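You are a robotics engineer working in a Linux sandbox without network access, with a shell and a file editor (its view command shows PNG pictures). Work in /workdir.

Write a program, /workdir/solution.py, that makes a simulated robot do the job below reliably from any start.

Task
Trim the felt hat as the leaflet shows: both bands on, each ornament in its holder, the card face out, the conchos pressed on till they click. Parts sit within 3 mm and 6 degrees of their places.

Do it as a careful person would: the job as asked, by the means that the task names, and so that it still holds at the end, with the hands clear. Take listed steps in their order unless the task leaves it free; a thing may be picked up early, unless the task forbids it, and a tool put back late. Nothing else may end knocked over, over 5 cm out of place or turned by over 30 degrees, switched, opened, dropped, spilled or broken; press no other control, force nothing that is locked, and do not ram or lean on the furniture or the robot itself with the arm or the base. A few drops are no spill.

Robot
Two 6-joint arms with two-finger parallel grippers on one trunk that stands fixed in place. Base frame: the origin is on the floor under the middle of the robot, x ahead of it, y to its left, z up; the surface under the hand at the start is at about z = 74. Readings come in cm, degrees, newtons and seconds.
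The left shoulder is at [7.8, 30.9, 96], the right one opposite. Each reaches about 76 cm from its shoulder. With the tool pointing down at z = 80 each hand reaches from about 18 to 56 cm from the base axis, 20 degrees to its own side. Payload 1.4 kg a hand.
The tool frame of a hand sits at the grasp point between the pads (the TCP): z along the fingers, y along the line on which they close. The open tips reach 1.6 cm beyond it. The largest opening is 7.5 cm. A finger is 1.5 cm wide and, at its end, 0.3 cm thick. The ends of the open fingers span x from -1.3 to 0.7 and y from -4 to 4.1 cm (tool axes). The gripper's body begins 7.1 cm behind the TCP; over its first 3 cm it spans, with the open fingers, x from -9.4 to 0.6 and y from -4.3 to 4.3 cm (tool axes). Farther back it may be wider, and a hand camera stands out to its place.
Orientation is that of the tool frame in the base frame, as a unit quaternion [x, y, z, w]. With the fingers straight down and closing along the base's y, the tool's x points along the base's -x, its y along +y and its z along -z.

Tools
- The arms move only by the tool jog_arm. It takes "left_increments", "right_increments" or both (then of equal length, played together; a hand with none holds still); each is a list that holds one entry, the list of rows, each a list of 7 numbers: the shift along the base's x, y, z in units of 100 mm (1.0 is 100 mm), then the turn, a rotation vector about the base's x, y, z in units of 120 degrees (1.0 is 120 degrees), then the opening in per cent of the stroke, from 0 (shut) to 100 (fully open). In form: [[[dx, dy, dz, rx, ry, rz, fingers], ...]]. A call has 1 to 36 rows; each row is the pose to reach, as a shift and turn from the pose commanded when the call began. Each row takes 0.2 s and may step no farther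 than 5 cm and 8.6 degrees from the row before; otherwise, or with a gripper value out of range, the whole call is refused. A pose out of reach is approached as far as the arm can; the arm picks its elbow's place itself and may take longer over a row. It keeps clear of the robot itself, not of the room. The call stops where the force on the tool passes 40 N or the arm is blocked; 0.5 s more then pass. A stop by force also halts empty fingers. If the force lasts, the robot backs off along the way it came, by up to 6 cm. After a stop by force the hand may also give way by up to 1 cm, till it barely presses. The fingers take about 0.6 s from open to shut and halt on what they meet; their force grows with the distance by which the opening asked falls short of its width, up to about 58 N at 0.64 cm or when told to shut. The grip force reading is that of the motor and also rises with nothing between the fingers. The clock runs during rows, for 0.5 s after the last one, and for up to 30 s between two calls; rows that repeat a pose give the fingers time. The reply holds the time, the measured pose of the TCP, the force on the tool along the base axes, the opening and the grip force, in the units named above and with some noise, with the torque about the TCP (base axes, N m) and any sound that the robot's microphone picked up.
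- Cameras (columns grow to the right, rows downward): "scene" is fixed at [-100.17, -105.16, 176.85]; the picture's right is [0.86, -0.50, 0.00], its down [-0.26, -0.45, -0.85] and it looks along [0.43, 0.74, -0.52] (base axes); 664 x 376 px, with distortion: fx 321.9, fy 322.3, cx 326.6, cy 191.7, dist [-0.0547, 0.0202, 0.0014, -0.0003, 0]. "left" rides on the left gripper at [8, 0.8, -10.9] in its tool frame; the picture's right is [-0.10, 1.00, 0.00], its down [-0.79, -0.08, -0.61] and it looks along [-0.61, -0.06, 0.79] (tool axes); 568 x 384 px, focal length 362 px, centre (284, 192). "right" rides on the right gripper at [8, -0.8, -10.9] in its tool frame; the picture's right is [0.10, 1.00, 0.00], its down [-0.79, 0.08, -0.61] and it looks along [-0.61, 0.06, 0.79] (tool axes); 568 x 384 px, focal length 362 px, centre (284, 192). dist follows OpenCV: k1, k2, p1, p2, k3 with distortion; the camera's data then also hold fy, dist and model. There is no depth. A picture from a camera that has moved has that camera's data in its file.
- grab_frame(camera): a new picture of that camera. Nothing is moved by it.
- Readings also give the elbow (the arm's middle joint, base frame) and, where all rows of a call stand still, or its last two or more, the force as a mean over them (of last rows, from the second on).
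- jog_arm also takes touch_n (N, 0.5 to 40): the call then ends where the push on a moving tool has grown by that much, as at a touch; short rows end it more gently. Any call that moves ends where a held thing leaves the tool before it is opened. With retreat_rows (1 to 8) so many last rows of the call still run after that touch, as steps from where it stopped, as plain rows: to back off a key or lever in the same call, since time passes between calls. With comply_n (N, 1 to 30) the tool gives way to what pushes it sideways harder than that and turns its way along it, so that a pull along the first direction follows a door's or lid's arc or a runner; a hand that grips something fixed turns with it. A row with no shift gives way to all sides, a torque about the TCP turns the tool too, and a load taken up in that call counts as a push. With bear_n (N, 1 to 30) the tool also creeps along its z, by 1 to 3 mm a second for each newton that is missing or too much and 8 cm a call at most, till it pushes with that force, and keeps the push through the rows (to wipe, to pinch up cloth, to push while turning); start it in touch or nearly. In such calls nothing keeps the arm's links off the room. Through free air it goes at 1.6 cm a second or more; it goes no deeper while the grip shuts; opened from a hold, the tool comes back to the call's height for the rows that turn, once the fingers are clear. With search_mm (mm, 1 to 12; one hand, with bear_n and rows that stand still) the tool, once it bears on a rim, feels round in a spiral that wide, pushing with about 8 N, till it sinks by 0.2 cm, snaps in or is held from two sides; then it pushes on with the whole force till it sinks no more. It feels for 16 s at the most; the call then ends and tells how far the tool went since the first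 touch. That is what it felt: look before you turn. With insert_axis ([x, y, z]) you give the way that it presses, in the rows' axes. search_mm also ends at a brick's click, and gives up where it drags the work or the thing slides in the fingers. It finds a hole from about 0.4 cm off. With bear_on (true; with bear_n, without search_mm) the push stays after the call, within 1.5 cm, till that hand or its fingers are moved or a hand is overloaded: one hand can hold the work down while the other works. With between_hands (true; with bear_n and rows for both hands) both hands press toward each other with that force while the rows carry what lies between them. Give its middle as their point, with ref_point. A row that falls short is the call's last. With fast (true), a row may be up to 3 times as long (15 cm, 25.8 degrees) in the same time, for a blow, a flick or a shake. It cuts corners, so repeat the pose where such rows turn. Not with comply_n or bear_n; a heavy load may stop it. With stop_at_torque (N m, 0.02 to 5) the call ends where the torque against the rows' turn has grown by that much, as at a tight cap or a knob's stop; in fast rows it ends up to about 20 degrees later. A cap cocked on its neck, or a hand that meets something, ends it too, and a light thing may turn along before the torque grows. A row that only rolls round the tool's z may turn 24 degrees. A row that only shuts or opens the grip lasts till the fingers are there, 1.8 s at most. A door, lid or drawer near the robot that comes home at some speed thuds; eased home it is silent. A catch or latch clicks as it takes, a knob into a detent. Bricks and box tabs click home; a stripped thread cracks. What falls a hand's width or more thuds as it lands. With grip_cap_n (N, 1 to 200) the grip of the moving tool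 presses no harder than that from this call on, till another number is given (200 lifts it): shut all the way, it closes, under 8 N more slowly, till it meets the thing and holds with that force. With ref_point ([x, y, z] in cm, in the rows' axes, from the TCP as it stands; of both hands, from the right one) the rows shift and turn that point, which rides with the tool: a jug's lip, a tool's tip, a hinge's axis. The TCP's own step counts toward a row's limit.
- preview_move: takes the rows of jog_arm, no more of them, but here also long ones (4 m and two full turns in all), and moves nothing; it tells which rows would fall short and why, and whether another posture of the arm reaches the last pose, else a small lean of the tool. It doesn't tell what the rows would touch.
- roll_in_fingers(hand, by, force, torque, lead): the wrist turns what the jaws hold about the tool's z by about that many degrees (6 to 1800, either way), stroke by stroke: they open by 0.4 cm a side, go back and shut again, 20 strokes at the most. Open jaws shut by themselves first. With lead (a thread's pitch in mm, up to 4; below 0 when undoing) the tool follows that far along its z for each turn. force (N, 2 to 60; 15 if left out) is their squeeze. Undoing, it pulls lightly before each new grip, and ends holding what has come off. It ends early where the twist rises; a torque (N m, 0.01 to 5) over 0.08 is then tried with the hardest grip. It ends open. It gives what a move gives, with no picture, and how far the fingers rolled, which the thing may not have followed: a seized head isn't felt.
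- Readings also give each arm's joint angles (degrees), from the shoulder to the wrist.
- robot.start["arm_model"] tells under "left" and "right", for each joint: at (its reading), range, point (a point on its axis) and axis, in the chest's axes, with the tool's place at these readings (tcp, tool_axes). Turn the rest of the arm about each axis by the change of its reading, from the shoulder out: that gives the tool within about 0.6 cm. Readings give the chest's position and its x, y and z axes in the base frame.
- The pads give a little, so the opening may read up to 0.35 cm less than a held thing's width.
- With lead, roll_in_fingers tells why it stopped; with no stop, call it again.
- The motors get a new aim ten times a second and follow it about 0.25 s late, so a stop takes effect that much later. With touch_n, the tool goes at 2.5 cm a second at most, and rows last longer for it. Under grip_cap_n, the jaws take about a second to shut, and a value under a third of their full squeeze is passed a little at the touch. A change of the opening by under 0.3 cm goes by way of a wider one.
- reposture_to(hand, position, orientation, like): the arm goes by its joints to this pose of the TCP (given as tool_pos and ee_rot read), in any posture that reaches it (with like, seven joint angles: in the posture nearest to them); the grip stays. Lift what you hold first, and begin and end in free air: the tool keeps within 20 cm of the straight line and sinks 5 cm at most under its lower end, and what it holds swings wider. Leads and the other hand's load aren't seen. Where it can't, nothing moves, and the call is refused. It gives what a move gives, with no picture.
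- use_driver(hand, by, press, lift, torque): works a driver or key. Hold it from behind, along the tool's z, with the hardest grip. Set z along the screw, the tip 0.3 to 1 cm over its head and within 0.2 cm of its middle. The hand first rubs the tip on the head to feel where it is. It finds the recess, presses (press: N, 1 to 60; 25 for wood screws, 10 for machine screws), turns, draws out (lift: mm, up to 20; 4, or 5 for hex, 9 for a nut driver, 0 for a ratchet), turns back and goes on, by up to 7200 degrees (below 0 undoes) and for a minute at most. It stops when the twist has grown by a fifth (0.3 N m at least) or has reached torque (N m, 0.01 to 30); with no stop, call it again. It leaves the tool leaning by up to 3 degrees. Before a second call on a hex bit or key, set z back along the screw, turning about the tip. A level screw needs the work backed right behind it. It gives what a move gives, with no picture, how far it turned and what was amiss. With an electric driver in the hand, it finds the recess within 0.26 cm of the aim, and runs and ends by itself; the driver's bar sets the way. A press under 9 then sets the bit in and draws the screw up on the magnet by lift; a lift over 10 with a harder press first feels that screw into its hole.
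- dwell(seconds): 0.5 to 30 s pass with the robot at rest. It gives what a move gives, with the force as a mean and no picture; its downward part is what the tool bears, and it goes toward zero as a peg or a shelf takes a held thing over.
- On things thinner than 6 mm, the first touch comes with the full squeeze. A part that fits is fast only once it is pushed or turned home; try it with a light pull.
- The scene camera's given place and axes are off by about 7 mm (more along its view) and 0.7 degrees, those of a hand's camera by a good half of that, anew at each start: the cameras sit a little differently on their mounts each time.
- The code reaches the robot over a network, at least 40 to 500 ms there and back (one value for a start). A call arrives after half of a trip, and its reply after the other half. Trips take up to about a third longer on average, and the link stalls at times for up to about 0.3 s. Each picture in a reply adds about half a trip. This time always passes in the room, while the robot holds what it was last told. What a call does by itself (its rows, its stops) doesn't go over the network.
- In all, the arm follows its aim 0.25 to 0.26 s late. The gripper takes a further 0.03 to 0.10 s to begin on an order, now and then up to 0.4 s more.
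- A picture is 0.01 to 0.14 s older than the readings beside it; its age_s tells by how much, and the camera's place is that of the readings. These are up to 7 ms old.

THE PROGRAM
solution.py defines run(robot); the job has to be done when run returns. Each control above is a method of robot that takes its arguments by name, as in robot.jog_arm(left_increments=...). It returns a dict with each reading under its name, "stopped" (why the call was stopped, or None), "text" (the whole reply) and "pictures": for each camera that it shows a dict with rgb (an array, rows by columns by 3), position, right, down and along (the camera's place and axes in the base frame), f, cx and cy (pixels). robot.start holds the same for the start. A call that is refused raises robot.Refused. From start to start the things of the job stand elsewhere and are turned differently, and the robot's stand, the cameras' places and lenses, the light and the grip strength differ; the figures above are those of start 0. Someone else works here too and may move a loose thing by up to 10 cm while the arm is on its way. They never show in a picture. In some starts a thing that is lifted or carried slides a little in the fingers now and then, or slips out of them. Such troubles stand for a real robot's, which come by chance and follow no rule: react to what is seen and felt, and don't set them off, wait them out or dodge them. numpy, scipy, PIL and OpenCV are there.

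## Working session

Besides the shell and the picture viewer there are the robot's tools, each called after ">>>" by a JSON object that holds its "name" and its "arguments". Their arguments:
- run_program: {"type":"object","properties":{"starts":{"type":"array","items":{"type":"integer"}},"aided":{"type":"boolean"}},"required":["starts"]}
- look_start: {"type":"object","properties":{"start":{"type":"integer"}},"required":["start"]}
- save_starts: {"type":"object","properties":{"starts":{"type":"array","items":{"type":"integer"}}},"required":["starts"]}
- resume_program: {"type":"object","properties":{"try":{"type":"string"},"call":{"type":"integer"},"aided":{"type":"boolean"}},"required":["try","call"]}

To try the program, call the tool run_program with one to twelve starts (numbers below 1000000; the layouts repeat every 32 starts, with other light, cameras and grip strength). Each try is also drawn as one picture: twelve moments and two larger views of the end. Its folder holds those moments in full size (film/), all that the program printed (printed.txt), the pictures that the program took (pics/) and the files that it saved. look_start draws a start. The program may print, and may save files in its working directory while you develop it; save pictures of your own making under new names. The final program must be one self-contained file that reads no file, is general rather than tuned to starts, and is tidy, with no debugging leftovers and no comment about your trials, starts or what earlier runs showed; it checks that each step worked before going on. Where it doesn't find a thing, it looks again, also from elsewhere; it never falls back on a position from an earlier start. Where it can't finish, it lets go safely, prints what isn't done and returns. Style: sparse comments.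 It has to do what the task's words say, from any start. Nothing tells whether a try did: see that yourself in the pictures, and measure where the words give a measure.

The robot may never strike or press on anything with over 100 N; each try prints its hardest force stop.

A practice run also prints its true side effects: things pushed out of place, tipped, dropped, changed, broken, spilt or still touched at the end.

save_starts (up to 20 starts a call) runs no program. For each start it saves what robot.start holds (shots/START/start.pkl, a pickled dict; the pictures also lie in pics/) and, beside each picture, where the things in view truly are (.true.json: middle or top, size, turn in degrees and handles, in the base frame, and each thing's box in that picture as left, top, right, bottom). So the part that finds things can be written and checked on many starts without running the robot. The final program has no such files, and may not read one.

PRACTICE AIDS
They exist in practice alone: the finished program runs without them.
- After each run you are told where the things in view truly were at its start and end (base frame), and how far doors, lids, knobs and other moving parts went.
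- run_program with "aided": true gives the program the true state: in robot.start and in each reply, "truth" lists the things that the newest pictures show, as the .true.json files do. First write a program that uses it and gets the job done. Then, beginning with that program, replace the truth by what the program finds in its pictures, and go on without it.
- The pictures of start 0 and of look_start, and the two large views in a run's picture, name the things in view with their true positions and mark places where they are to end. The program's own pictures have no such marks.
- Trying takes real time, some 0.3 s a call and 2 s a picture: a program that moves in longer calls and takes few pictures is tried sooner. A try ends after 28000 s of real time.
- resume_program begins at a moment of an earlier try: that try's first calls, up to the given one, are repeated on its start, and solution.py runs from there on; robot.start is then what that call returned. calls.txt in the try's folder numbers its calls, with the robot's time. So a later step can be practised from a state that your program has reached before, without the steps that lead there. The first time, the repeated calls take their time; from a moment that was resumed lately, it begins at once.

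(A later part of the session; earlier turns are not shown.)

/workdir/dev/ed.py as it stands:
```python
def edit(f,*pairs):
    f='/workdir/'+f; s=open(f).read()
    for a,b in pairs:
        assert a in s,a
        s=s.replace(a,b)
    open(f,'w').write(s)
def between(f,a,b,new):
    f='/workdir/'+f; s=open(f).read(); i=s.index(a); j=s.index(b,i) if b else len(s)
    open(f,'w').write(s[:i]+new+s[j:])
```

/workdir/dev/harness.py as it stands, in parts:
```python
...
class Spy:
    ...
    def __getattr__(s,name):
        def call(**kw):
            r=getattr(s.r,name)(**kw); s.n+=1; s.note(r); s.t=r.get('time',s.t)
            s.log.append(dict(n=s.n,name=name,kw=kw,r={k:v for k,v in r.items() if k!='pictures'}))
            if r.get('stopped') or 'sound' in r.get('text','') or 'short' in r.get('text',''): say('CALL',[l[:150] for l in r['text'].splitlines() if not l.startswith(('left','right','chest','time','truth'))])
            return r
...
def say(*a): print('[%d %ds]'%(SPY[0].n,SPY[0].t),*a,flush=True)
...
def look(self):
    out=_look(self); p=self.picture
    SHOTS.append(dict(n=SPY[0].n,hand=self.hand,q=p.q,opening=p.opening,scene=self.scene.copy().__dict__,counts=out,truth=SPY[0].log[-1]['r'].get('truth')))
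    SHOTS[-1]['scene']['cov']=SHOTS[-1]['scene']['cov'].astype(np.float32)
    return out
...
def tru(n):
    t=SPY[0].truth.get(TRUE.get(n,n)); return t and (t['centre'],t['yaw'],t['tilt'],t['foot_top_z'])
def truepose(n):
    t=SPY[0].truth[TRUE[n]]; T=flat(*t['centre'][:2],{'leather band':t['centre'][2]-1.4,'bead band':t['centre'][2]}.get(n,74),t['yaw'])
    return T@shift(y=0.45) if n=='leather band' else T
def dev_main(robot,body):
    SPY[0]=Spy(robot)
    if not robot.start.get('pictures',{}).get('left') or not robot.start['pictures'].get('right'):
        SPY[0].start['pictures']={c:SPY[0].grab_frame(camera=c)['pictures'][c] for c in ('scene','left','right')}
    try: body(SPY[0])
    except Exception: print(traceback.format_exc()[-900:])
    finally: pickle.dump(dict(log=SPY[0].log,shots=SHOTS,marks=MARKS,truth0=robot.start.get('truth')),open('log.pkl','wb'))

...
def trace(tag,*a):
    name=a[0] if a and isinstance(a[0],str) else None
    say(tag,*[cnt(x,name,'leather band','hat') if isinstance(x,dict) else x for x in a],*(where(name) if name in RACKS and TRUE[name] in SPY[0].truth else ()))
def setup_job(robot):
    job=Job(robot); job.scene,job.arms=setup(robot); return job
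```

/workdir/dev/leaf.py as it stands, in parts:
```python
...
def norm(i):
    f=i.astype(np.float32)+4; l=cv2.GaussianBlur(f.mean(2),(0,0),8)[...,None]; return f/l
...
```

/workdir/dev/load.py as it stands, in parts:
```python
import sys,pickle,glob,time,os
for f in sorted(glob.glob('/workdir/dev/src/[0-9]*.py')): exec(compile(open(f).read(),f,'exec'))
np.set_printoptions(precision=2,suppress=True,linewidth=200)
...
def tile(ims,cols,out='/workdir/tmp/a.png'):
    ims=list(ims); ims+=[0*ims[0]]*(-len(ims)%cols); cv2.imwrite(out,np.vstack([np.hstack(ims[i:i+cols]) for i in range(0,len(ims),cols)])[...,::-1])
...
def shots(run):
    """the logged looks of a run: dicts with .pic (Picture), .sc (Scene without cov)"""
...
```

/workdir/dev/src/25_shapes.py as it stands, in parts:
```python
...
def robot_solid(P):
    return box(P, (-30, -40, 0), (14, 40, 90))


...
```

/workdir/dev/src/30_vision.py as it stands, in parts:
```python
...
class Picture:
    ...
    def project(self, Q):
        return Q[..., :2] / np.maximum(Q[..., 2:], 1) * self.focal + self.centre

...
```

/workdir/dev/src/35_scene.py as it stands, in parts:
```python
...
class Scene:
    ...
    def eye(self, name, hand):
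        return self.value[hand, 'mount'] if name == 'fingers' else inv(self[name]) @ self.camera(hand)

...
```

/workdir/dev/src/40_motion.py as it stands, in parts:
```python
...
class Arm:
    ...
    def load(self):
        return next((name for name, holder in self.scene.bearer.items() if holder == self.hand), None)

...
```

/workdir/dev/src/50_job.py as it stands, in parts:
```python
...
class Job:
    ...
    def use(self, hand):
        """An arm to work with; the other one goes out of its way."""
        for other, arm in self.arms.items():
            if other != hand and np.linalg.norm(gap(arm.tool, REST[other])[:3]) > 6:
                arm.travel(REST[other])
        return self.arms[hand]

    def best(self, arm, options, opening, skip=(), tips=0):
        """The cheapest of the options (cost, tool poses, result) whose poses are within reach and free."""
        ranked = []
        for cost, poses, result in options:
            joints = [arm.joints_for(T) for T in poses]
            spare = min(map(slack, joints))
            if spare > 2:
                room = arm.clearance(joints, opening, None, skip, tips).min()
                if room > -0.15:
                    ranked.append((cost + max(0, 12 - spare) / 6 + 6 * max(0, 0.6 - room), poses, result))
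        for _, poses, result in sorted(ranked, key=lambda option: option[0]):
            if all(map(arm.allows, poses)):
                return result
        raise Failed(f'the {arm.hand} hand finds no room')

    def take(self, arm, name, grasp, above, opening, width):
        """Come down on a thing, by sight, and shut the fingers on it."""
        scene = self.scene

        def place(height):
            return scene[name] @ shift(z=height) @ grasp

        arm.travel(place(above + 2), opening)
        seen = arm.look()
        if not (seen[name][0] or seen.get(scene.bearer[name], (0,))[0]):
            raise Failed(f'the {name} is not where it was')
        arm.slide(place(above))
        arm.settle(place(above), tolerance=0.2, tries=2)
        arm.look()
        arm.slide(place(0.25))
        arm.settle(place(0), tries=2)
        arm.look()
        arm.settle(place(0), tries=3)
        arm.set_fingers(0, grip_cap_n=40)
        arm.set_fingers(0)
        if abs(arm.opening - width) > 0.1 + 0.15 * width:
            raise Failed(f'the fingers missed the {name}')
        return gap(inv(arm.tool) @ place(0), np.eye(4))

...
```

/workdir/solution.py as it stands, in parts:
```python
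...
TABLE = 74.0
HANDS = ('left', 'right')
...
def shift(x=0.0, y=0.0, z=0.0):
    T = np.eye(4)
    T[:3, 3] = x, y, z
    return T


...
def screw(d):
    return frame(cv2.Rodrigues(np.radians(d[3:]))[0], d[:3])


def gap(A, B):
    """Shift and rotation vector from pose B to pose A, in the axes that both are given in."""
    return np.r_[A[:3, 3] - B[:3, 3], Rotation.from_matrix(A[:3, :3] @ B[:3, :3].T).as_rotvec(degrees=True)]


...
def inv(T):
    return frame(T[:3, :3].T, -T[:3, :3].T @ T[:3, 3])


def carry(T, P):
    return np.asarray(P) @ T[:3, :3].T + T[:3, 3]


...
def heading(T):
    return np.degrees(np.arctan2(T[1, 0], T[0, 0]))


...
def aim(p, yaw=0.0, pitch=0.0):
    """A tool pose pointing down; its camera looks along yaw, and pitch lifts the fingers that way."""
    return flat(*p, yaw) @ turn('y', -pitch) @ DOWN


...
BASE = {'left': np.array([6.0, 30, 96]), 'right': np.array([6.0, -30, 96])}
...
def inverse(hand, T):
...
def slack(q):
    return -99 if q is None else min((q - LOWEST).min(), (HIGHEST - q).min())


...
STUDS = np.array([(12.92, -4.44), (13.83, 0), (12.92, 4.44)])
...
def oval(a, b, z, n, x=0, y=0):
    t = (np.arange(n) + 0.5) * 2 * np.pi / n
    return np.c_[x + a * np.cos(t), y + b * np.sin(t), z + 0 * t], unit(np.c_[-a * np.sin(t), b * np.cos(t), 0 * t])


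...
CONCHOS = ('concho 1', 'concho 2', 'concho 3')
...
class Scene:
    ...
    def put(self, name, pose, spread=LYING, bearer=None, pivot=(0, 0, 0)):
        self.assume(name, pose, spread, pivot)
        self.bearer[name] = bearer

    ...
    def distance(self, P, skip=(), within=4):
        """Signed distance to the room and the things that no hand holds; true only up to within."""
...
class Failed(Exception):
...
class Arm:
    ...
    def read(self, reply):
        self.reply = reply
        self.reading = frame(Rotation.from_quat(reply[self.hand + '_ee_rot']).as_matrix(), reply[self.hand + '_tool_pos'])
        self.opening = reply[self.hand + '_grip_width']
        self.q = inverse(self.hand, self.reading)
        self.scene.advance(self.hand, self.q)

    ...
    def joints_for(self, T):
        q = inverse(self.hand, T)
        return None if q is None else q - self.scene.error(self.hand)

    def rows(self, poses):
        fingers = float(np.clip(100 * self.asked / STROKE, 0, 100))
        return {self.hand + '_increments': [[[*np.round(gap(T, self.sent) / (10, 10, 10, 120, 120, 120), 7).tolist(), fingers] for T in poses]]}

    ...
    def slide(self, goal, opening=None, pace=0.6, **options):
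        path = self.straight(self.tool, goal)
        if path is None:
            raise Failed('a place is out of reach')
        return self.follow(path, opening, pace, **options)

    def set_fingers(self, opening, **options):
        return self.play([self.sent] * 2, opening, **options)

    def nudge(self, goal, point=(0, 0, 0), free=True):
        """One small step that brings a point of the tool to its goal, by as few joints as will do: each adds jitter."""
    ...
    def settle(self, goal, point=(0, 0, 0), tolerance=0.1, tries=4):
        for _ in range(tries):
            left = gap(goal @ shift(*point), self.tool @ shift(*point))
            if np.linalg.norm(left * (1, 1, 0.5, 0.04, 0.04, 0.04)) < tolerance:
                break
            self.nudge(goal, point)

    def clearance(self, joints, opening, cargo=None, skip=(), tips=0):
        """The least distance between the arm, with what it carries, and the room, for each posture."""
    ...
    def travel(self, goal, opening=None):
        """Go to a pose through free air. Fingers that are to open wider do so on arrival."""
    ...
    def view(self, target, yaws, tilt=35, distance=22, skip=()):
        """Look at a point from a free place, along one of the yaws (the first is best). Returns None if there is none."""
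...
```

View /workdir/tmp/a.png

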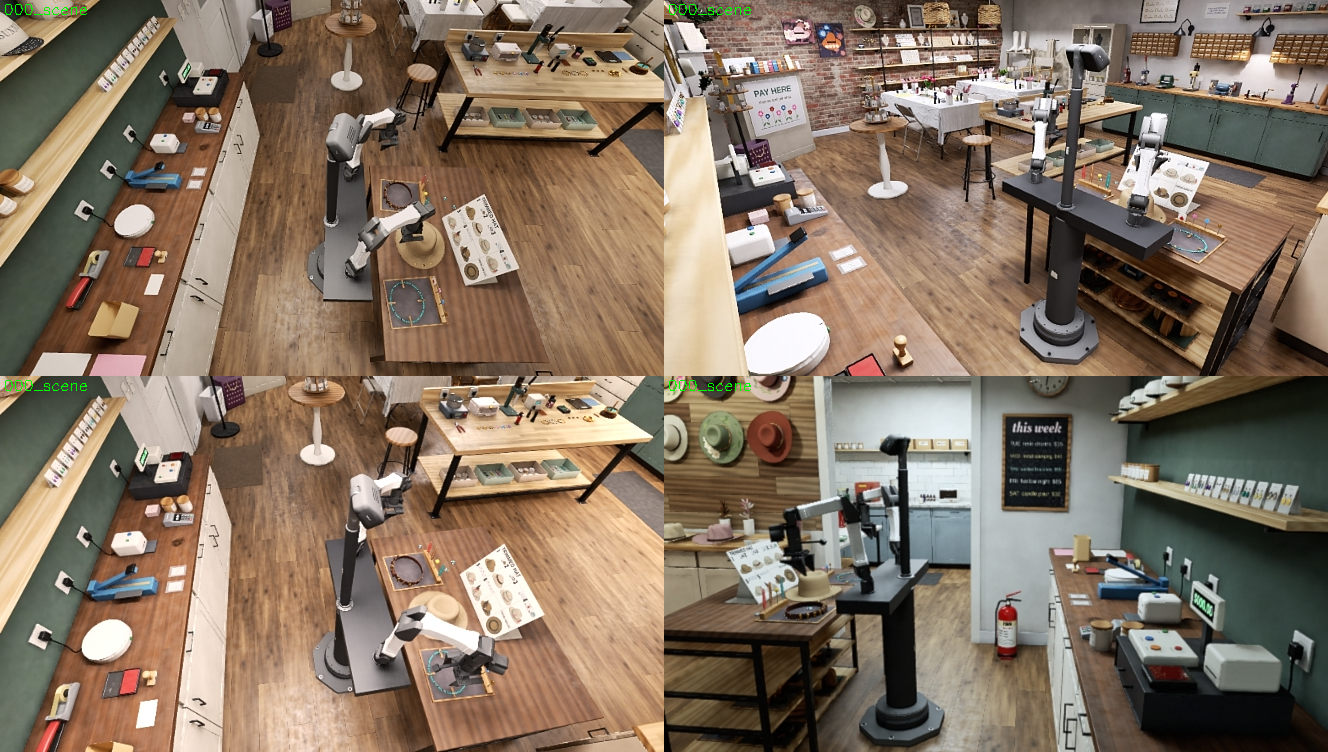

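```bash
cd /workdir; export OMP_NUM_THREADS=1; cat > dev/src/60_concho.py <<'E'

    # ------------------------------------------------------------ conchos

    def rim_grasp(self, arm, place, pitch, opening, skip):
        """The best grasp with this pitch round a concho at a place, and its cost."""
        options = []
        for yaw in range(0, 360, 15):
            grasp = aim((0, 0, 0.2), yaw, pitch) @ shift(-0.05 - 0.55 * np.clip(pitch / 15, -1, 1), 0, -1.42)
            options.append((abs(pitch) / 25, [place @ shift(z=z) @ grasp for z in (0, 2, 4.2)], grasp))
        return self.rank(arm, options, opening, skip, 0.55)

    def plan_carry(self, arm, name, start, end, opening=3.3):
        """The cheapest pair of grasps (cost, at start, at end) that carries a concho from one place to another."""
        plans = []
        for pitch in (0, 10, -10, 20, -20, 30, 38):
            if plans and abs(pitch) / 12.5 > min(plan[0] for plan in plans):
                break
            taking = self.rim_grasp(arm, start, pitch, 3.8, [name])
            leaving = taking and self.rim_grasp(arm, end, pitch, opening, [name])
            if leaving:
                plans.append((taking[0] + leaving[0], taking[1], leaving[1]))
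        return min(plans, key=lambda plan: plan[0], default=None)

    def relay_places(self, name):
        """Flat free places, those that suit both arms first."""
        P = np.array([(x, y, z) for x in range(20, 56, 2) for y in range(-20, 26, 2) for z in (TABLE, TABLE + 0.86)])
        ring = np.r_[oval(1.8, 1.8, -0.1, 8)[0], oval(3, 3, 1.6, 12)[0], oval(2.6, 2.6, 0.6, 12)[0]]
        d = self.scene.distance(P[:, None] + ring, [name])
        P = P[(d[:, :8] < 0).all(1) & (d[:, 8:] > 0.5).all(1)]
        far = np.max([np.linalg.norm((P - BASE[hand])[:, :2], axis=1) for hand in HANDS], 0)
        far -= 2 * np.minimum(self.scene.distance(P + (0, 0, 7), [name]), 6)
        return [shift(*p) for p in P[np.argsort(far)][:60:2]]

    def lift_concho(self, arm, name, grasp):
        off = self.take(arm, name, grasp, 2.2, 4.4, 2.33)
        self.scene.put(name, screw(off * (1, 0, 1, 0, 1, 0)) @ inv(grasp), (0.1, 0.1, 0.1, 1.5, 1.5, 0.01), arm.hand)
        arm.slide(shift(z=3) @ arm.tool, pace=0.4)
        trace('lift', name, arm.look(), arm.opening, off, gap(inv(self.scene.value[name]), grasp))

    def relay(self, name, hand, place, plan):
        scene, arm = self.scene, self.use(hand)
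        self.lift_concho(arm, name, plan[1])
        arm.travel(place @ shift(z=2.5) @ plan[2])
        arm.look()
        arm.slide(place @ shift(z=-0.1) @ plan[2], pace=0.3, free=False)
        arm.set_fingers(3.4)
        scene.put(name, shift(*scene[name][:2, 3], place[2, 3]), (0.3, 0.3, 0.02, 0.1, 0.1, 0.01))
        arm.slide(shift(z=4) @ arm.tool)
        trace('put', name, arm.look(), scene[name][:3, 3])
E
python3 - <<'E'
exec(open('dev/ed.py').read())
between('dev/src/50_job.py','    def best(','    def take(','''    def rank(self, arm, options, opening, skip=(), tips=0):
        """Of the options (cost, tool poses, result), the cheapest that is within reach and free: (cost, result) or None."""
        ranked = []
        for cost, poses, result in options:
            joints = [arm.joints_for(T) for T in poses]
            spare = min(map(slack, joints))
            if spare > 2:
                room = arm.clearance(joints, opening, None, skip, tips).min()
                if room > -0.15:
                    folded = max(0, max(q[2] for q in joints) - 125)
                    ranked.append((cost + max(0, 12 - spare) / 6 + 6 * max(0, 0.6 - room) + folded / 10, poses, result))
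        for cost, poses, result in sorted(ranked, key=lambda option: option[0])[:8]:
            if all(map(arm.allows, poses)):
                return cost, result

    def best(self, arm, *arguments):
        choice = self.rank(arm, *arguments)
        if not choice:
            raise Failed(f'the {arm.hand} hand finds no room')
        return choice[1]

''')
edit('dev/harness.py',("if r.get('stopped') or 'sound' in r.get('text','') or 'short' in r.get('text',''):","if name!='preview_move' and (r.get('stopped') or 'sound' in r.get('text','') or 'short' in r.get('text','')):"))
E
cat > dev/e11.py <<'E'

def body(robot):
    job=setup_job(robot); sc=job.scene; L,R=job.arms['left'],job.arms['right']; studs=[1,0,2]
    for k,(x,y) in enumerate(((36.1,44.2),(25.9,39.5))):
        n=CONCHOS[k]; job.use('left'); sc.put(n,shift(x,y,74),(.3,.3,.02,.1,.1,.01))
        trace('see',n,L.view(sc[n][:3,3],(20,),30,17,[n]),sc[n][:3,3])
        stud=lambda: sc['hat']@shift(*STUDS[studs[k]],.5)
        t0=time.time(); plans=[]
        for place in job.relay_places(n):
            a=job.plan_carry(L,n,sc[n],place); b=a and job.plan_carry(R,n,place,stud())
            if b: plans.append((a[0]+b[0],place,a,b))
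            if len(plans)>3: break
        _,place,a,b=min(plans,key=lambda p:p[0]); say('plans',[(round(p[0],1),p[1][:3,3]) for p in plans],time.time()-t0)
        job.relay(n,'left',place,a); job.use('right')
        b=job.plan_carry(R,n,sc[n],stud()); say('pitch',np.degrees(np.arccos(-b[1][2,2])),heading(b[1]),heading(b[2]))
        job.lift_concho(R,n,b[1]); spin=b[2]@inv(b[1])
        seat=lambda z: stud()@shift(z=z)@spin@inv(sc.value[n])
        tip=sc.value[n][:3,3]; R.travel(seat(3.5))
        tc=lambda: min([carry(inv(truepose('hat')),t['centre']).round(2).tolist()+[t['tilt']] for t in robot.log[-1]['r'].get('truth',[]) if 'concho' in t['name']]+[[9,9,9]],key=lambda p:np.hypot(*(p[:2]-STUDS[studs[k]])))
        for z in (2.5,1.5,1):
            R.settle(seat(z),tip,.08,3); trace('hover',n,R.look(),carry(inv(sc['hat']),sc[n][:3,3]),tc())
        say('MARK')
        for z in (.6,.3,0,-.3,-.6,-1,-1.5,-2,-2.6,-3.3,-4):
            R.nudge(seat(z),tip,False); say(z,carry(inv(sc['hat']),sc[n][:3,3]),R.reply['right_wrist_force'],tc(),tru('hat')[:2])
            if 'click' in R.reply['text']: say('CLICK'); break
        R.look(); R.nudge(R.tool,tip,False); R.set_fingers(3.4); sc.put(n,shift(*STUDS[studs[k]],.5),(.1,.1,.2,2,2,.01),'hat'); R.slide(shift(z=4)@R.tool); trace('done',n,R.look(),sc.value[n][:3,3],tc())
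        R.view(sc[n][:3,3],(60,30),60,15,[n])
def run(robot): dev_main(robot,body)
E
cat dev/src/[0-9]*.py dev/harness.py dev/e11.py > solution.py; python3 -c "import ast;ast.parse(open('solution.py').read())"
```

```text
(no output)
```

>>> {"name": "resume_program", "arguments": {"try": "011_start7", "call": 108, "aided": true}}

```text
start 7: the program ran to its end; ended at 214 s after 42 calls; force stops 0; side effects: none; picture: runs/023_start7/film.png
truly, at the start (base frame, cm): western felt hat middle [38.0, -7.4, 79.6], turned -90.0 degrees; leather hat band middle [28.8, 22.6, 76.2], turned -90.0 degrees; turquoise bead hat band middle [28.7, -40.0, 76.0], turned -94.0 degrees; barred pheasant feather middle [44.1, 25.8, 82.6], turned -90.0 degrees; teal feather middle [44.4, 14.2, 82.0], turned -90.0 degrees; red feather middle [44.2, 31.6, 81.4], turned -90.0 degrees; dried button flower middle [44.2, 20.0, 80.3], turned -90.0 degrees; star hat pick middle [44.4, -49.6, 78.7], turned -94.0 degrees; heart hat pick middle [45.3, -38.1, 78.5], turned -94.0 degrees; daisy hat pick middle [44.8, -43.8, 78.6], turned -94.0 degrees; small playing card middle [45.4, -32.4, 77.8], turned -94.0 degrees; silver concho middle [35.9, 44.2, 74.5], turned 46.0 degrees; silver concho middle [25.9, 39.5, 74.5], turned 126.0 degrees; hat pick board middle [33.2, -40.3, 75.5], turned -94.0 degrees; feather board middle [32.5, 23.0, 75.9], turned -90.0 degrees
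truly, at the end (base frame, cm): western felt hat middle [38.1, -7.7, 79.6], turned -90.0 degrees; leather hat band middle [37.6, -7.8, 75.9], turned -94.0 degrees; turquoise bead hat band middle [38.1, -7.8, 77.7], turned -94.0 degrees; barred pheasant feather middle [44.1, 25.8, 82.6], turned -90.0 degrees; teal feather middle [44.4, 14.2, 82.0], turned -90.0 degrees; red feather middle [44.2, 31.6, 81.4], turned -90.0 degrees; dried button flower middle [44.2, 20.0, 80.3], turned -90.0 degrees; small playing card middle [45.5, -32.4, 77.8], turned -94.0 degrees; silver concho middle [20.4, 0.1, 74.5], turned -43.0 degrees; feather board middle [32.5, 23.0, 75.9], turned -90.0 degrees; hat pick board middle [33.2, -40.3, 75.5], turned -94.0 degrees
[20 164s] see concho 1 concho  26/40 [36.05 44.38 74.  ]
[20 164s] plans [(0.0, array([20.,  0., 74.])), (0.0, array([20.,  2., 74.])), (0.0, array([20.,  4., 74.])), (0.0, array([22.,  4., 74.]))] 0.7964582443237305
[33 178s] lift concho 1 concho  19/34 2.32 [ 0.14 -0.01  0.1   0.09  0.58 -0.16] [ 0.11  0.04  0.03 -0.17 -0.57  0.  ]
[35 194s] CALL []
[37 195s] CALL []
[40 199s] put concho 1 hat 11/15 leather 67/87 concho  24/40 [20.38  0.03 74.  ]
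[41 205s] pitch 0.0 -105.00000000000001 -135.0
[42 214s] CALL []
Traceback (most recent call last):
  File "solution.py", line 1221, in dev_main
    try: body(SPY[0])
         ~~~~^^^^^^^^
  File "solution.py", line 1261, in body
    job.lift_concho(R,n,b[1]); spin=b[2]@inv(b[1])
    ~~~~~~~~~~~~~~~^^^^^^^^^^
  File "solution.py", line 1169, in lift_concho
    off = self.take(arm, name, grasp, 2.2, 4.4, 2.33)
  File "solution.py", line 996, in take
    arm.travel(place(above + 2), opening)
    ~~~~~~~~~~^^^^^^^^^^^^^^^^^^^^^^^^^^^
  File "solution.py", line 923, in travel
    raise Failed(f'the {self.hand} arm stopped on its way: {stop}')
<run_path>.Failed: the right arm stopped on its way: a row fell short
```

```bash
cd /workdir; python3 - <<'E'
import pickle
L=pickle.load(open('/workdir/runs/023_start7/log.pkl','rb'))
for e in L['log'][32:]:
    r=e['r']; print(e['n'],e['name'],r.get('stopped'),[l[:330] for l in r['text'].splitlines() if not l.startswith(('left_','right_','chest','time','truth'))],[r.get(h+k) for h in ('left','right') for k in ('_tool_pos','_joint angles') if h+'_increments' in e['kw']])
E
```

```text
33 grab_frame None ['taken'] []
34 jog_arm None ["left joints allow a turn about the tool's z of: [0.0, -150.0]"] [[21.3, 1.21, 78.58], [64.1, 33.9, 0.0, 107.2, 39.2, 88.4, -21.8]]
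35 jog_arm None ["left hand out of reach, approached as far as the arm can: row 1 (row 1: the arm would meet the robot's body; short by 0.8 cm and 1.0 degrees)", "left joints allow a turn about the tool's z of: [0.0, -150.0]"] [[20.33, 0.28, 78.27], [66.4, 35.0, 0.0, 106.1, 39.2, 88.6, -21.9]]
36 grab_frame None ['taken'] []
37 jog_arm None ["left hand out of reach, approached as far as the arm can: row 1 (row 1: the arm would meet the robot's body; short by 1.4 cm and 1.0 degrees)", "left joints allow a turn about the tool's z of: [0.0, -150.0]"] [[20.39, 0.16, 78.23], [66.4, 35.0, 0.0, 106.1, 38.8, 88.6, -21.9]]
38 jog_arm None ["left joints allow a turn about the tool's z of: [0.0, -150.0]"] [[20.52, 0.16, 78.09], [66.4, 35.4, 0.0, 105.9, 38.8, 89.0, -22.2]]
39 jog_arm None ["left joints allow a turn about the tool's z of: [10.0, -150.0]"] [[20.65, 0.21, 81.37], [66.4, 32.0, 0.0, 102.9, 45.9, 89.4, -22.3]]
40 grab_frame None ['taken'] []
41 jog_arm None ["left joints allow a turn about the tool's z of: [90.0, -160.0]"] [[23.46, 43.43, 100.66], [-31.8, -2.4, 0.0, 101.0, 82.3, 89.7, -31.8]]
42 jog_arm None ["right hand out of reach, approached as far as the arm can: row 28 (row 28: the arm would meet the robot's body; short by 1.8 cm and 0.0 degrees)", "right joints allow a turn about the tool's z of: [130.0, -110.0]"] [[21.5, -0.68, 84.79], [64.0, 28.6, 0.0, 99.5, 52.4, 90.6, -11.4]]
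```

View /workdir/runs/023_start7/film.png

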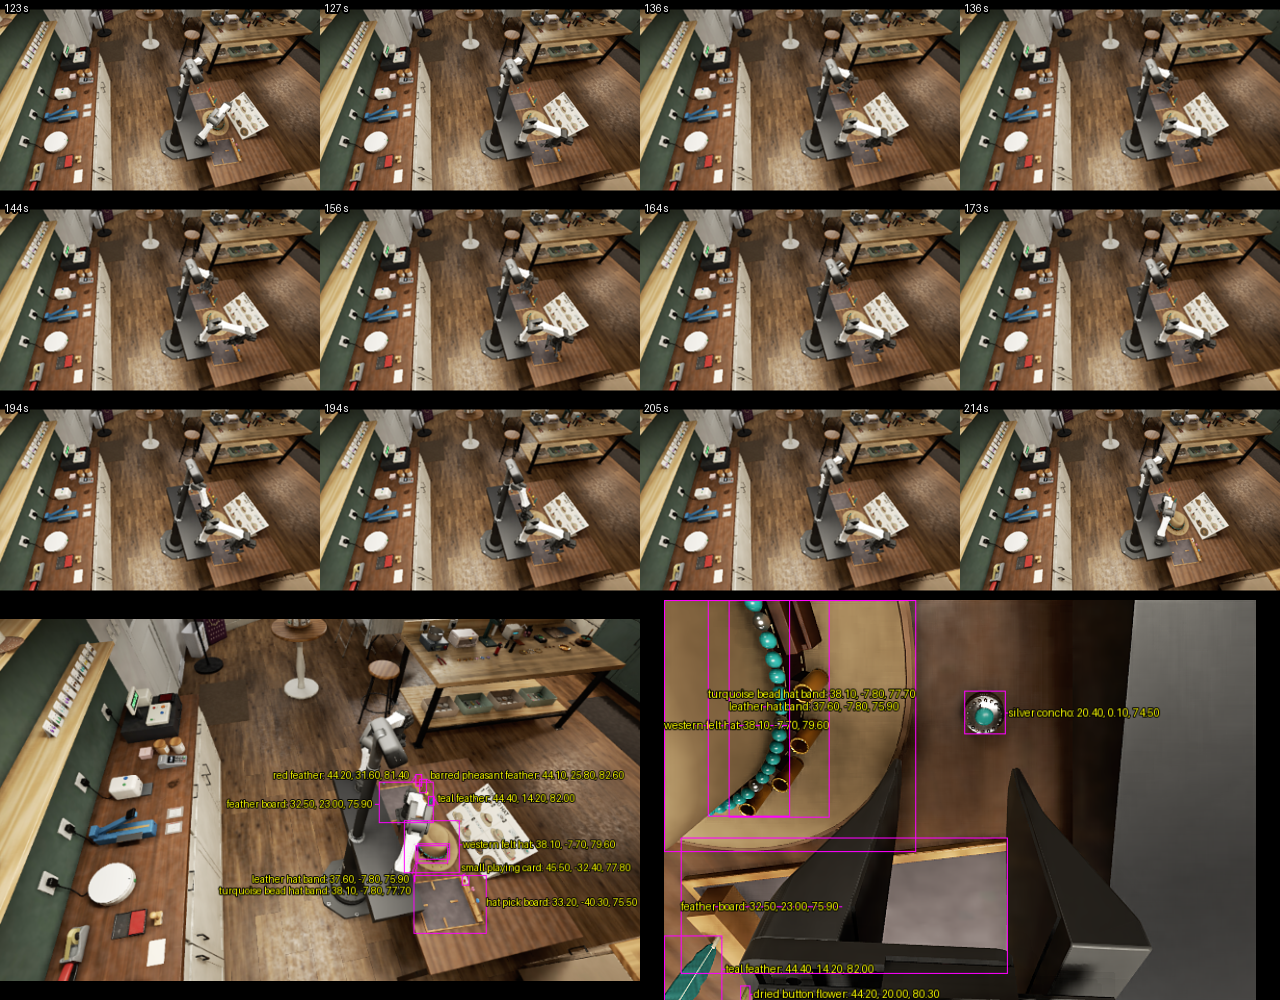

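```bash
cd /workdir; export OMP_NUM_THREADS=1; python3 - <<'E'
exec(open('dev/ed.py').read())
edit('dev/src/25_shapes.py',("(14, 40, 90)","(17, 40, 92)"))
edit('dev/e11.py',("studs=[1,0,2]\n","""studs=[1,0,2]
    import re
    rng=np.random.default_rng(0); G=[]; L.travel(aim((34,30,98))); 
    for k in range(260):
        y,z,pitch=rng.uniform(-10,52),rng.uniform(75,92),rng.uniform(-30,35); yaw=np.degrees(np.arctan2(y-30,16))+rng.uniform(-105,105)
        Ts=[aim((36,y,100),yaw,pitch),aim((36,y,z),yaw,pitch),aim((10,y,z),yaw,pitch)]
        if min(slack(inverse('left',T)) for T in Ts[:2])<2: continue
        try: G.append((Ts[-1],robot.preview_move(**L.rows(Ts))['text']))
        except robot.Refused as e: pass
    MARKS['guard']=G
"""))
E
cat dev/src/[0-9]*.py dev/harness.py dev/e11.py > solution.py; python3 -c "import ast;ast.parse(open('solution.py').read())"
```

```text
(no output)
```

>>> {"name": "resume_program", "arguments": {"try": "011_start7", "call": 108, "aided": true}}

```text
start 7: the program ran to its end; ended at 360 s after 366 calls; force stops 0; side effects: none; picture: runs/024_start7/film.png
truly, at the start (base frame, cm): western felt hat middle [38.0, -7.4, 79.6], turned -90.0 degrees; leather hat band middle [28.8, 22.6, 76.2], turned -90.0 degrees; turquoise bead hat band middle [28.7, -40.0, 76.0], turned -94.0 degrees; barred pheasant feather middle [44.1, 25.8, 82.6], turned -90.0 degrees; teal feather middle [44.4, 14.2, 82.0], turned -90.0 degrees; red feather middle [44.2, 31.6, 81.4], turned -90.0 degrees; dried button flower middle [44.2, 20.0, 80.3], turned -90.0 degrees; star hat pick middle [44.4, -49.6, 78.7], turned -94.0 degrees; heart hat pick middle [45.3, -38.1, 78.5], turned -94.0 degrees; daisy hat pick middle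 [44.8, -43.8, 78.6], turned -94.0 degrees; small playing card middle [45.4, -32.4, 77.8], turned -94.0 degrees; silver concho middle [35.9, 44.2, 74.5], turned 46.0 degrees; silver concho middle [25.9, 39.5, 74.5], turned 126.0 degrees; hat pick board middle [33.2, -40.3, 75.5], turned -94.0 degrees; feather board middle [32.5, 23.0, 75.9], turned -90.0 degrees
truly, at the end (base frame, cm): western felt hat middle [38.1, -7.7, 79.6], turned -90.0 degrees; leather hat band middle [37.6, -7.8, 75.9], turned -94.0 degrees; turquoise bead hat band middle [38.1, -7.7, 77.7], turned -94.0 degrees; barred pheasant feather middle [44.1, 25.8, 82.6], turned -90.0 degrees; teal feather middle [44.4, 14.2, 82.0], turned -90.0 degrees; red feather middle [44.2, 31.6, 81.4], turned -90.0 degrees; small playing card middle [45.5, -32.4, 77.8], turned -94.0 degrees; silver concho middle [21.9, 1.8, 74.5], turned 21.0 degrees; feather board middle [32.5, 23.0, 75.9], turned -90.0 degrees; hat pick board middle [33.2, -40.3, 75.5], turned -94.0 degrees; hat trimming leaflet middle [66.6, -11.2, 87.3], turned -86.0 degrees
0.09  1.41] [13.7, 0.0, 1.8, 2]
[219 263s] MARK
[220 264s] 0.6 [13.97  0.06  1.19] [-0.9, 0.2, 2.7] [14.0, 0.0, 1.7, 2] ([38.1, -7.7, 79.6], -90.0)
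[221 265s] 0.3 [13.91  0.11  0.97] [-0.9, -0.2, 4.5] [14.0, 0.0, 1.5, 2] ([38.1, -7.7, 79.6], -90.0)
[222 266s] 0 [13.91  0.11  0.95] [-4.0, -0.9, 5.7] [14.0, 0.0, 1.4, 2] ([38.1, -7.7, 79.6], -90.0)
[223 266s] -0.3 [13.79 -0.04  0.55] [-0.9, -0.4, 4.0] [13.8, -0.1, 1.1, 1] ([38.1, -7.7, 79.6], -90.0)
[224 267s] -0.6 [13.8  -0.04  0.53] [-3.3, -0.6, 6.7] [13.8, -0.1, 1.1, 1] ([38.1, -7.7, 79.6], -90.0)
[225 268s] -1 [13.81 -0.04  0.5 ] [-3.1, -1.3, 9.6] [13.8, -0.1, 1.1, 1] ([38.1, -7.7, 79.6], -90.0)
[226 269s] -1.5 [13.78 -0.05  0.47] [-5.7, -2.9, 13.7] [13.8, -0.1, 1.1, 0] ([38.1, -7.7, 79.6], -90.0)
[227 269s] -2 [13.82 -0.06  0.43] [-4.4, -2.3, 16.9] [13.8, -0.1, 1.1, 0] ([38.1, -7.7, 79.6], -90.0)
[228 271s] -2.6 [13.79 -0.04  0.38] [-5.0, -3.6, 21.4] [13.8, -0.1, 1.1, 0] ([38.1, -7.7, 79.6], -90.0)
[229 272s] -3.3 [13.79 -0.06  0.33] [0.3, -2.3, 24.9] [13.8, -0.1, 1.1, 0] ([38.1, -7.7, 79.6], -90.0)
[230 273s] -4 [13.79 -0.08  0.26] [-1.6, -3.3, 30.9] [13.8, -0.1, 1.1, 0] ([38.1, -7.7, 79.6], -90.0)
[235 278s] done concho 1 hat 39/50 leather 0/21 concho  33/40 [13.84 -0.02  0.73] [13.8, -0.1, 1.1, 0]
[244 294s] see concho 2 concho  27/35 [26.13 39.66 74.  ]
[333 294s] plans [(np.float64(2.0), array([22.,  2., 74.])), (np.float64(2.0), array([24.,  6., 74.])), (np.float64(2.6), array([24.  , 14.  , 74.86])), (np.float64(4.1), array([22.  , 14.  , 74.86]))] 31.61835551261902
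[348 317s] lift concho 2 concho  21/33 2.3 [-0.02 -0.    0.07  0.3   0.16 -0.04] [-0.08  0.01  0.01 -0.1  -0.44  0.  ]
[355 339s] put concho 2 hat 23/30 leather 41/54 concho  27/38 [21.91  1.8  74.  ]
[365 347s] pitch 10.000000000000012 -105.00000000000001 -165.00000000000003
[366 359s] CALL []
Traceback (most recent call last):
  File "solution.py", line 1221, in dev_main
    try: body(SPY[0])
         ~~~~^^^^^^^^
  File "solution.py", line 1270, in body
    job.lift_concho(R,n,b[1]); spin=b[2]@inv(b[1])
    ~~~~~~~~~~~~~~~^^^^^^^^^^
  File "solution.py", line 1169, in lift_concho
    off = self.take(arm, name, grasp, 2.2, 4.4, 2.33)
  File "solution.py", line 996, in take
    arm.travel(place(above + 2), opening)
    ~~~~~~~~~~^^^^^^^^^^^^^^^^^^^^^^^^^^^
  File "solution.py", line 923, in travel
    raise Failed(f'the {self.hand} arm stopped on its way: {stop}')
<run_path>.Failed: the right arm stopped on its way: a row fell short
```

```bash
cd /workdir; export OMP_NUM_THREADS=1; grep -n "hover\|CALL" runs/024_start7/printed.txt | cut -c1-200; cat > dev/g1.py <<'E'
exec(open('/workdir/dev/load.py').read())
import re,collections
S,L=shots('024_start7')
for e in L['log']:
    if e['n'] in (223,224,226,230,231,366): print(e['n'],e['r'].get('stopped'),set(e['r'])-set(L['log'][0]['r']),[l[:200] for l in e['r']['text'].splitlines() if not l.startswith(('left_','right_','chest','time','truth'))],e['r']['right_tool_pos'],e['r']['right_joint angles'])
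G=L['marks']['guard']; print(len(G)); 
for T,t in G[:6]: print(t[:330])
out=[]
for s in S:
    if s['n'] in (218,231,235) or 235<s['n']<242:
        u=s['pic'].project(carry(inv(s['sc'].eye('concho 1',s['hand'])),np.array([0,0,.4]))); k=4
        I=cv2.resize(s['data']['rgb'],None,fx=k,fy=k,interpolation=cv2.INTER_CUBIC)
        out.append(cv2.getRectSubPix(I,(400,440),tuple(map(float,u*k))))
tile(out,4)
E
timeout 200 python3 dev/g1.py
```

```text
7:[213 258s] hover concho 1 hat 41/57 leather 11/23 concho  20/32 [13.77  0.1   3.13] [13.7, -0.1, 3.6, 2]
8:[215 260s] hover concho 1 hat 35/55 leather 10/20 concho  20/32 [13.85 -0.01  2.16] [13.8, -0.1, 2.6, 2]
9:[219 263s] hover concho 1 hat 25/50 leather 0/23 concho  22/32 [13.7   0.09  1.41] [13.7, 0.0, 1.8, 2]
28:[366 359s] CALL []Traceback (most recent call last):
  File "/workdir/dev/g1.py", line 1, in <module>
    exec(open('/workdir/dev/load.py').read())
    ~~~~^^^^^^^^^^^^^^^^^^^^^^^^^^^^^^^^^^^^^
  File "<string>", line 2, in <module>
  File "/workdir/dev/src/60_concho.py", line 4
    def rim_grasp(self, arm, place, pitch, opening, skip):
IndentationError: unexpected indent
```

View /workdir/tmp/a.png

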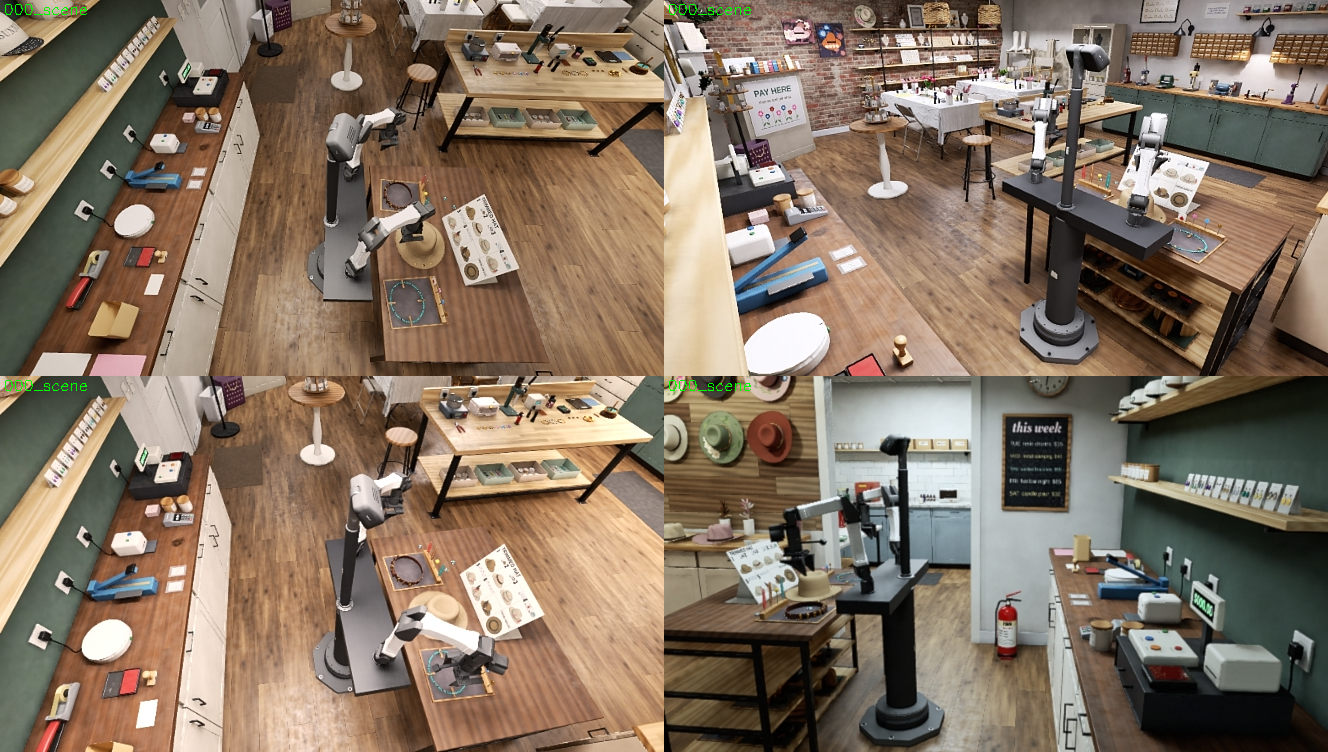

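```bash
cd /workdir; export OMP_NUM_THREADS=1; python3 - <<'E'
exec(open('dev/ed.py').read())
edit('dev/load.py',("for f in sorted(glob.glob('/workdir/dev/src/[0-9]*.py')): exec(compile(open(f).read(),f,'exec'))","_src=''.join(open(f).read() for f in sorted(glob.glob('/workdir/dev/src/[0-9]*.py'))); open('/workdir/tmp/all.py','w').write(_src); exec(compile(_src,'/workdir/tmp/all.py','exec'))"))
E
timeout 200 python3 dev/g1.py
```

```text
223 None {'right_gripper_force', 'right_elbow', 'right_wrist_torque', 'right_joint angles', 'right_wrist_force', 'chest position', 'left_gripper_force', "right joints allow a turn about the tool's z of", 'left_ee_rot', 'right_grip_width', 'left_joint angles', 'left_tool_pos', 'left_grip_width', 'left_wrist_force', 'right_tool_pos', 'chest axes', 'left_elbow', 'right_ee_rot', 'time', 'left_wrist_torque', 'heard'} ["right joints allow a turn about the tool's z of: [60.0, -180.0]", 'heard: snap'] [37.79, -21.3, 76.09] [10.3, 33.7, 0.0, 114.4, 30.3, 92.5, 54.8]
224 None {'right_gripper_force', 'right_elbow', 'right_wrist_torque', 'right_joint angles', 'right_wrist_force', 'chest position', 'left_gripper_force', "right joints allow a turn about the tool's z of", 'left_ee_rot', 'right_grip_width', 'left_joint angles', 'left_tool_pos', 'left_grip_width', 'left_wrist_force', 'right_tool_pos', 'chest axes', 'left_elbow', 'right_ee_rot', 'time', 'left_wrist_torque'} ["right joints allow a turn about the tool's z of: [60.0, -180.0]"] [37.79, -21.3, 76.07] [10.4, 33.8, 0.0, 114.4, 30.3, 92.7, 54.8]
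226 None {'right_gripper_force', 'right_elbow', 'right_wrist_torque', 'right_joint angles', 'right_wrist_force', 'chest position', 'left_gripper_force', "right joints allow a turn about the tool's z of", 'left_ee_rot', 'right_grip_width', 'left_joint angles', 'left_tool_pos', 'left_grip_width', 'left_wrist_force', 'right_tool_pos', 'chest axes', 'left_elbow', 'right_ee_rot', 'time', 'left_wrist_torque'} ["right joints allow a turn about the tool's z of: [60.0, -180.0]"] [37.79, -21.28, 76.02] [10.4, 34.1, 0.0, 114.0, 30.6, 92.7, 54.8]
230 None {'right_gripper_force', 'right_elbow', 'right_wrist_torque', 'right_joint angles', 'right_wrist_force', 'chest position', 'left_gripper_force', "right joints allow a turn about the tool's z of", 'left_ee_rot', 'right_grip_width', 'left_joint angles', 'left_tool_pos', 'left_grip_width', 'left_wrist_force', 'right_tool_pos', 'chest axes', 'left_elbow', 'right_ee_rot', 'time', 'left_wrist_torque'} ["right joints allow a turn about the tool's z of: [60.0, -180.0]"] [37.79, -21.27, 75.82] [10.4, 34.9, 0.0, 113.1, 31.5, 92.6, 54.6]Traceback (most recent call last):
  File "/workdir/dev/g1.py", line 5, in <module>
    if e['n'] in (223,224,226,230,231,366): print(e['n'],e['r'].get('stopped'),set(e['r'])-set(L['log'][0]['r']),[l[:200] for l in e['r']['text'].splitlines() if not l.startswith(('left_','right_','chest','time','truth'))],e['r']['right_tool_pos'],e['r']['right_joint angles'])
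                                                                                                                                                                                                                               ~~~~~~^^^^^^^^^^^^^^^^^^
KeyError: 'right_tool_pos'
```

View /workdir/tmp/a.png

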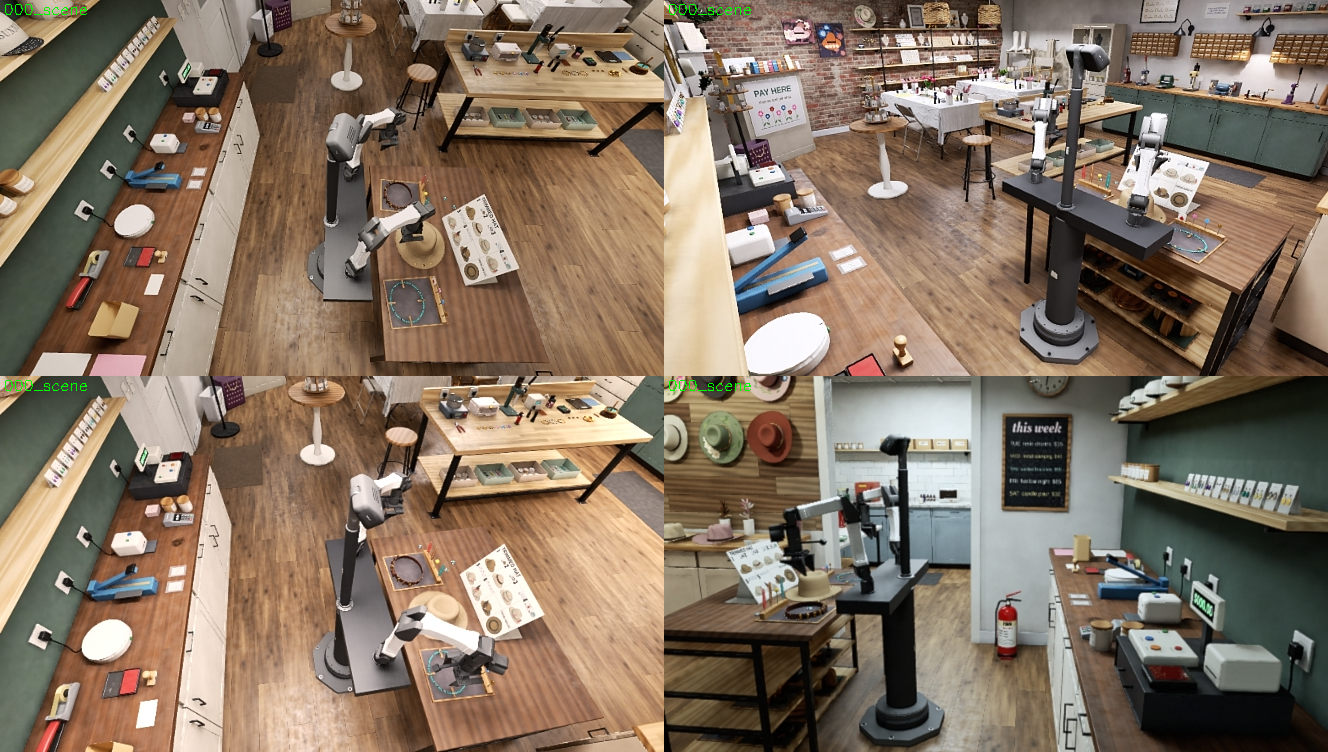

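```bash
cd /workdir; export OMP_NUM_THREADS=1; cat > dev/g1.py <<'E'
exec(open('/workdir/dev/load.py').read())
import re,collections
S,L=shots('024_start7')
print([(e['n'],e['r']['heard']) for e in L['log'] if 'heard' in e['r']])
e=L['log'][365]; print([l[:200] for l in e['r']['text'].splitlines() if 'short' in l],e['r']['right_tool_pos'],e['r']['right_joint angles'])
G=L['marks']['guard']; print(len(G)); 
for T,t in G[:5]: print(t[:300])
print(collections.Counter(re.sub(r'[-\d.]+','#',t)[:100] for T,t in G).most_common(8))
out=[]
for s in S:
    if s['n'] in (219,231,235) or 235<s['n']<240:
        u=s['pic'].project(carry(inv(s['sc'].eye('concho 1',s['hand'])),np.array([0,0,.4]))); k=4
        I=cv2.resize(s['data']['rgb'],None,fx=k,fy=k,interpolation=cv2.INTER_CUBIC)
        out.append(cv2.getRectSubPix(I,(360,400),tuple(map(float,u*k))))
tile(out,4)
E
timeout 200 python3 dev/g1.py
```

```text
[(223, 'snap')]
["right hand out of reach, approached as far as the arm can: row 30 (row 30: the arm would meet the robot's body; short by 0.7 cm and 0.0 degrees)"] [22.48, 1.25, 82.05] [64.5, 44.5, 0.0, 82.4, 63.1, 92.1, -10.6]
140
left hand would fall short: row 3 (row 3: the arm would meet the robot's body; short by 15.2 cm and 0.0 degrees; no clear posture reaches the last pose from here)
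left hand would fall short: row 3 (row 3: the arm would meet the robot's body; short by 4.1 cm and 0.0 degrees; no clear posture reaches the last pose from here; it does with the tool turned by [-30.0, 5.0, 0.0] degrees about the base axes)
left hand would fall short: row 3 (row 3: the arm would meet the robot's body; short by 11.5 cm and 0.0 degrees; no clear posture reaches the last pose from here)
left hand would fall short: row 3 (row 3: the arm would meet the robot's body; short by 11.0 cm and 0.0 degrees; no clear posture reaches the last pose from here)
left hand would fall short: row 3 (row 3: the arm would meet the robot's body; short by 8.5 cm and 0.0 degrees; no clear posture reaches the last pose from here)
[("left hand would fall short: row # (row #: the arm would meet the robot's body; short by # cm and # d", 124), ('every row is in reach', 14), ('left hand would fall short: row # (row #: joint # at its end (# is at the shoulder); short by # cm a', 2)]
```

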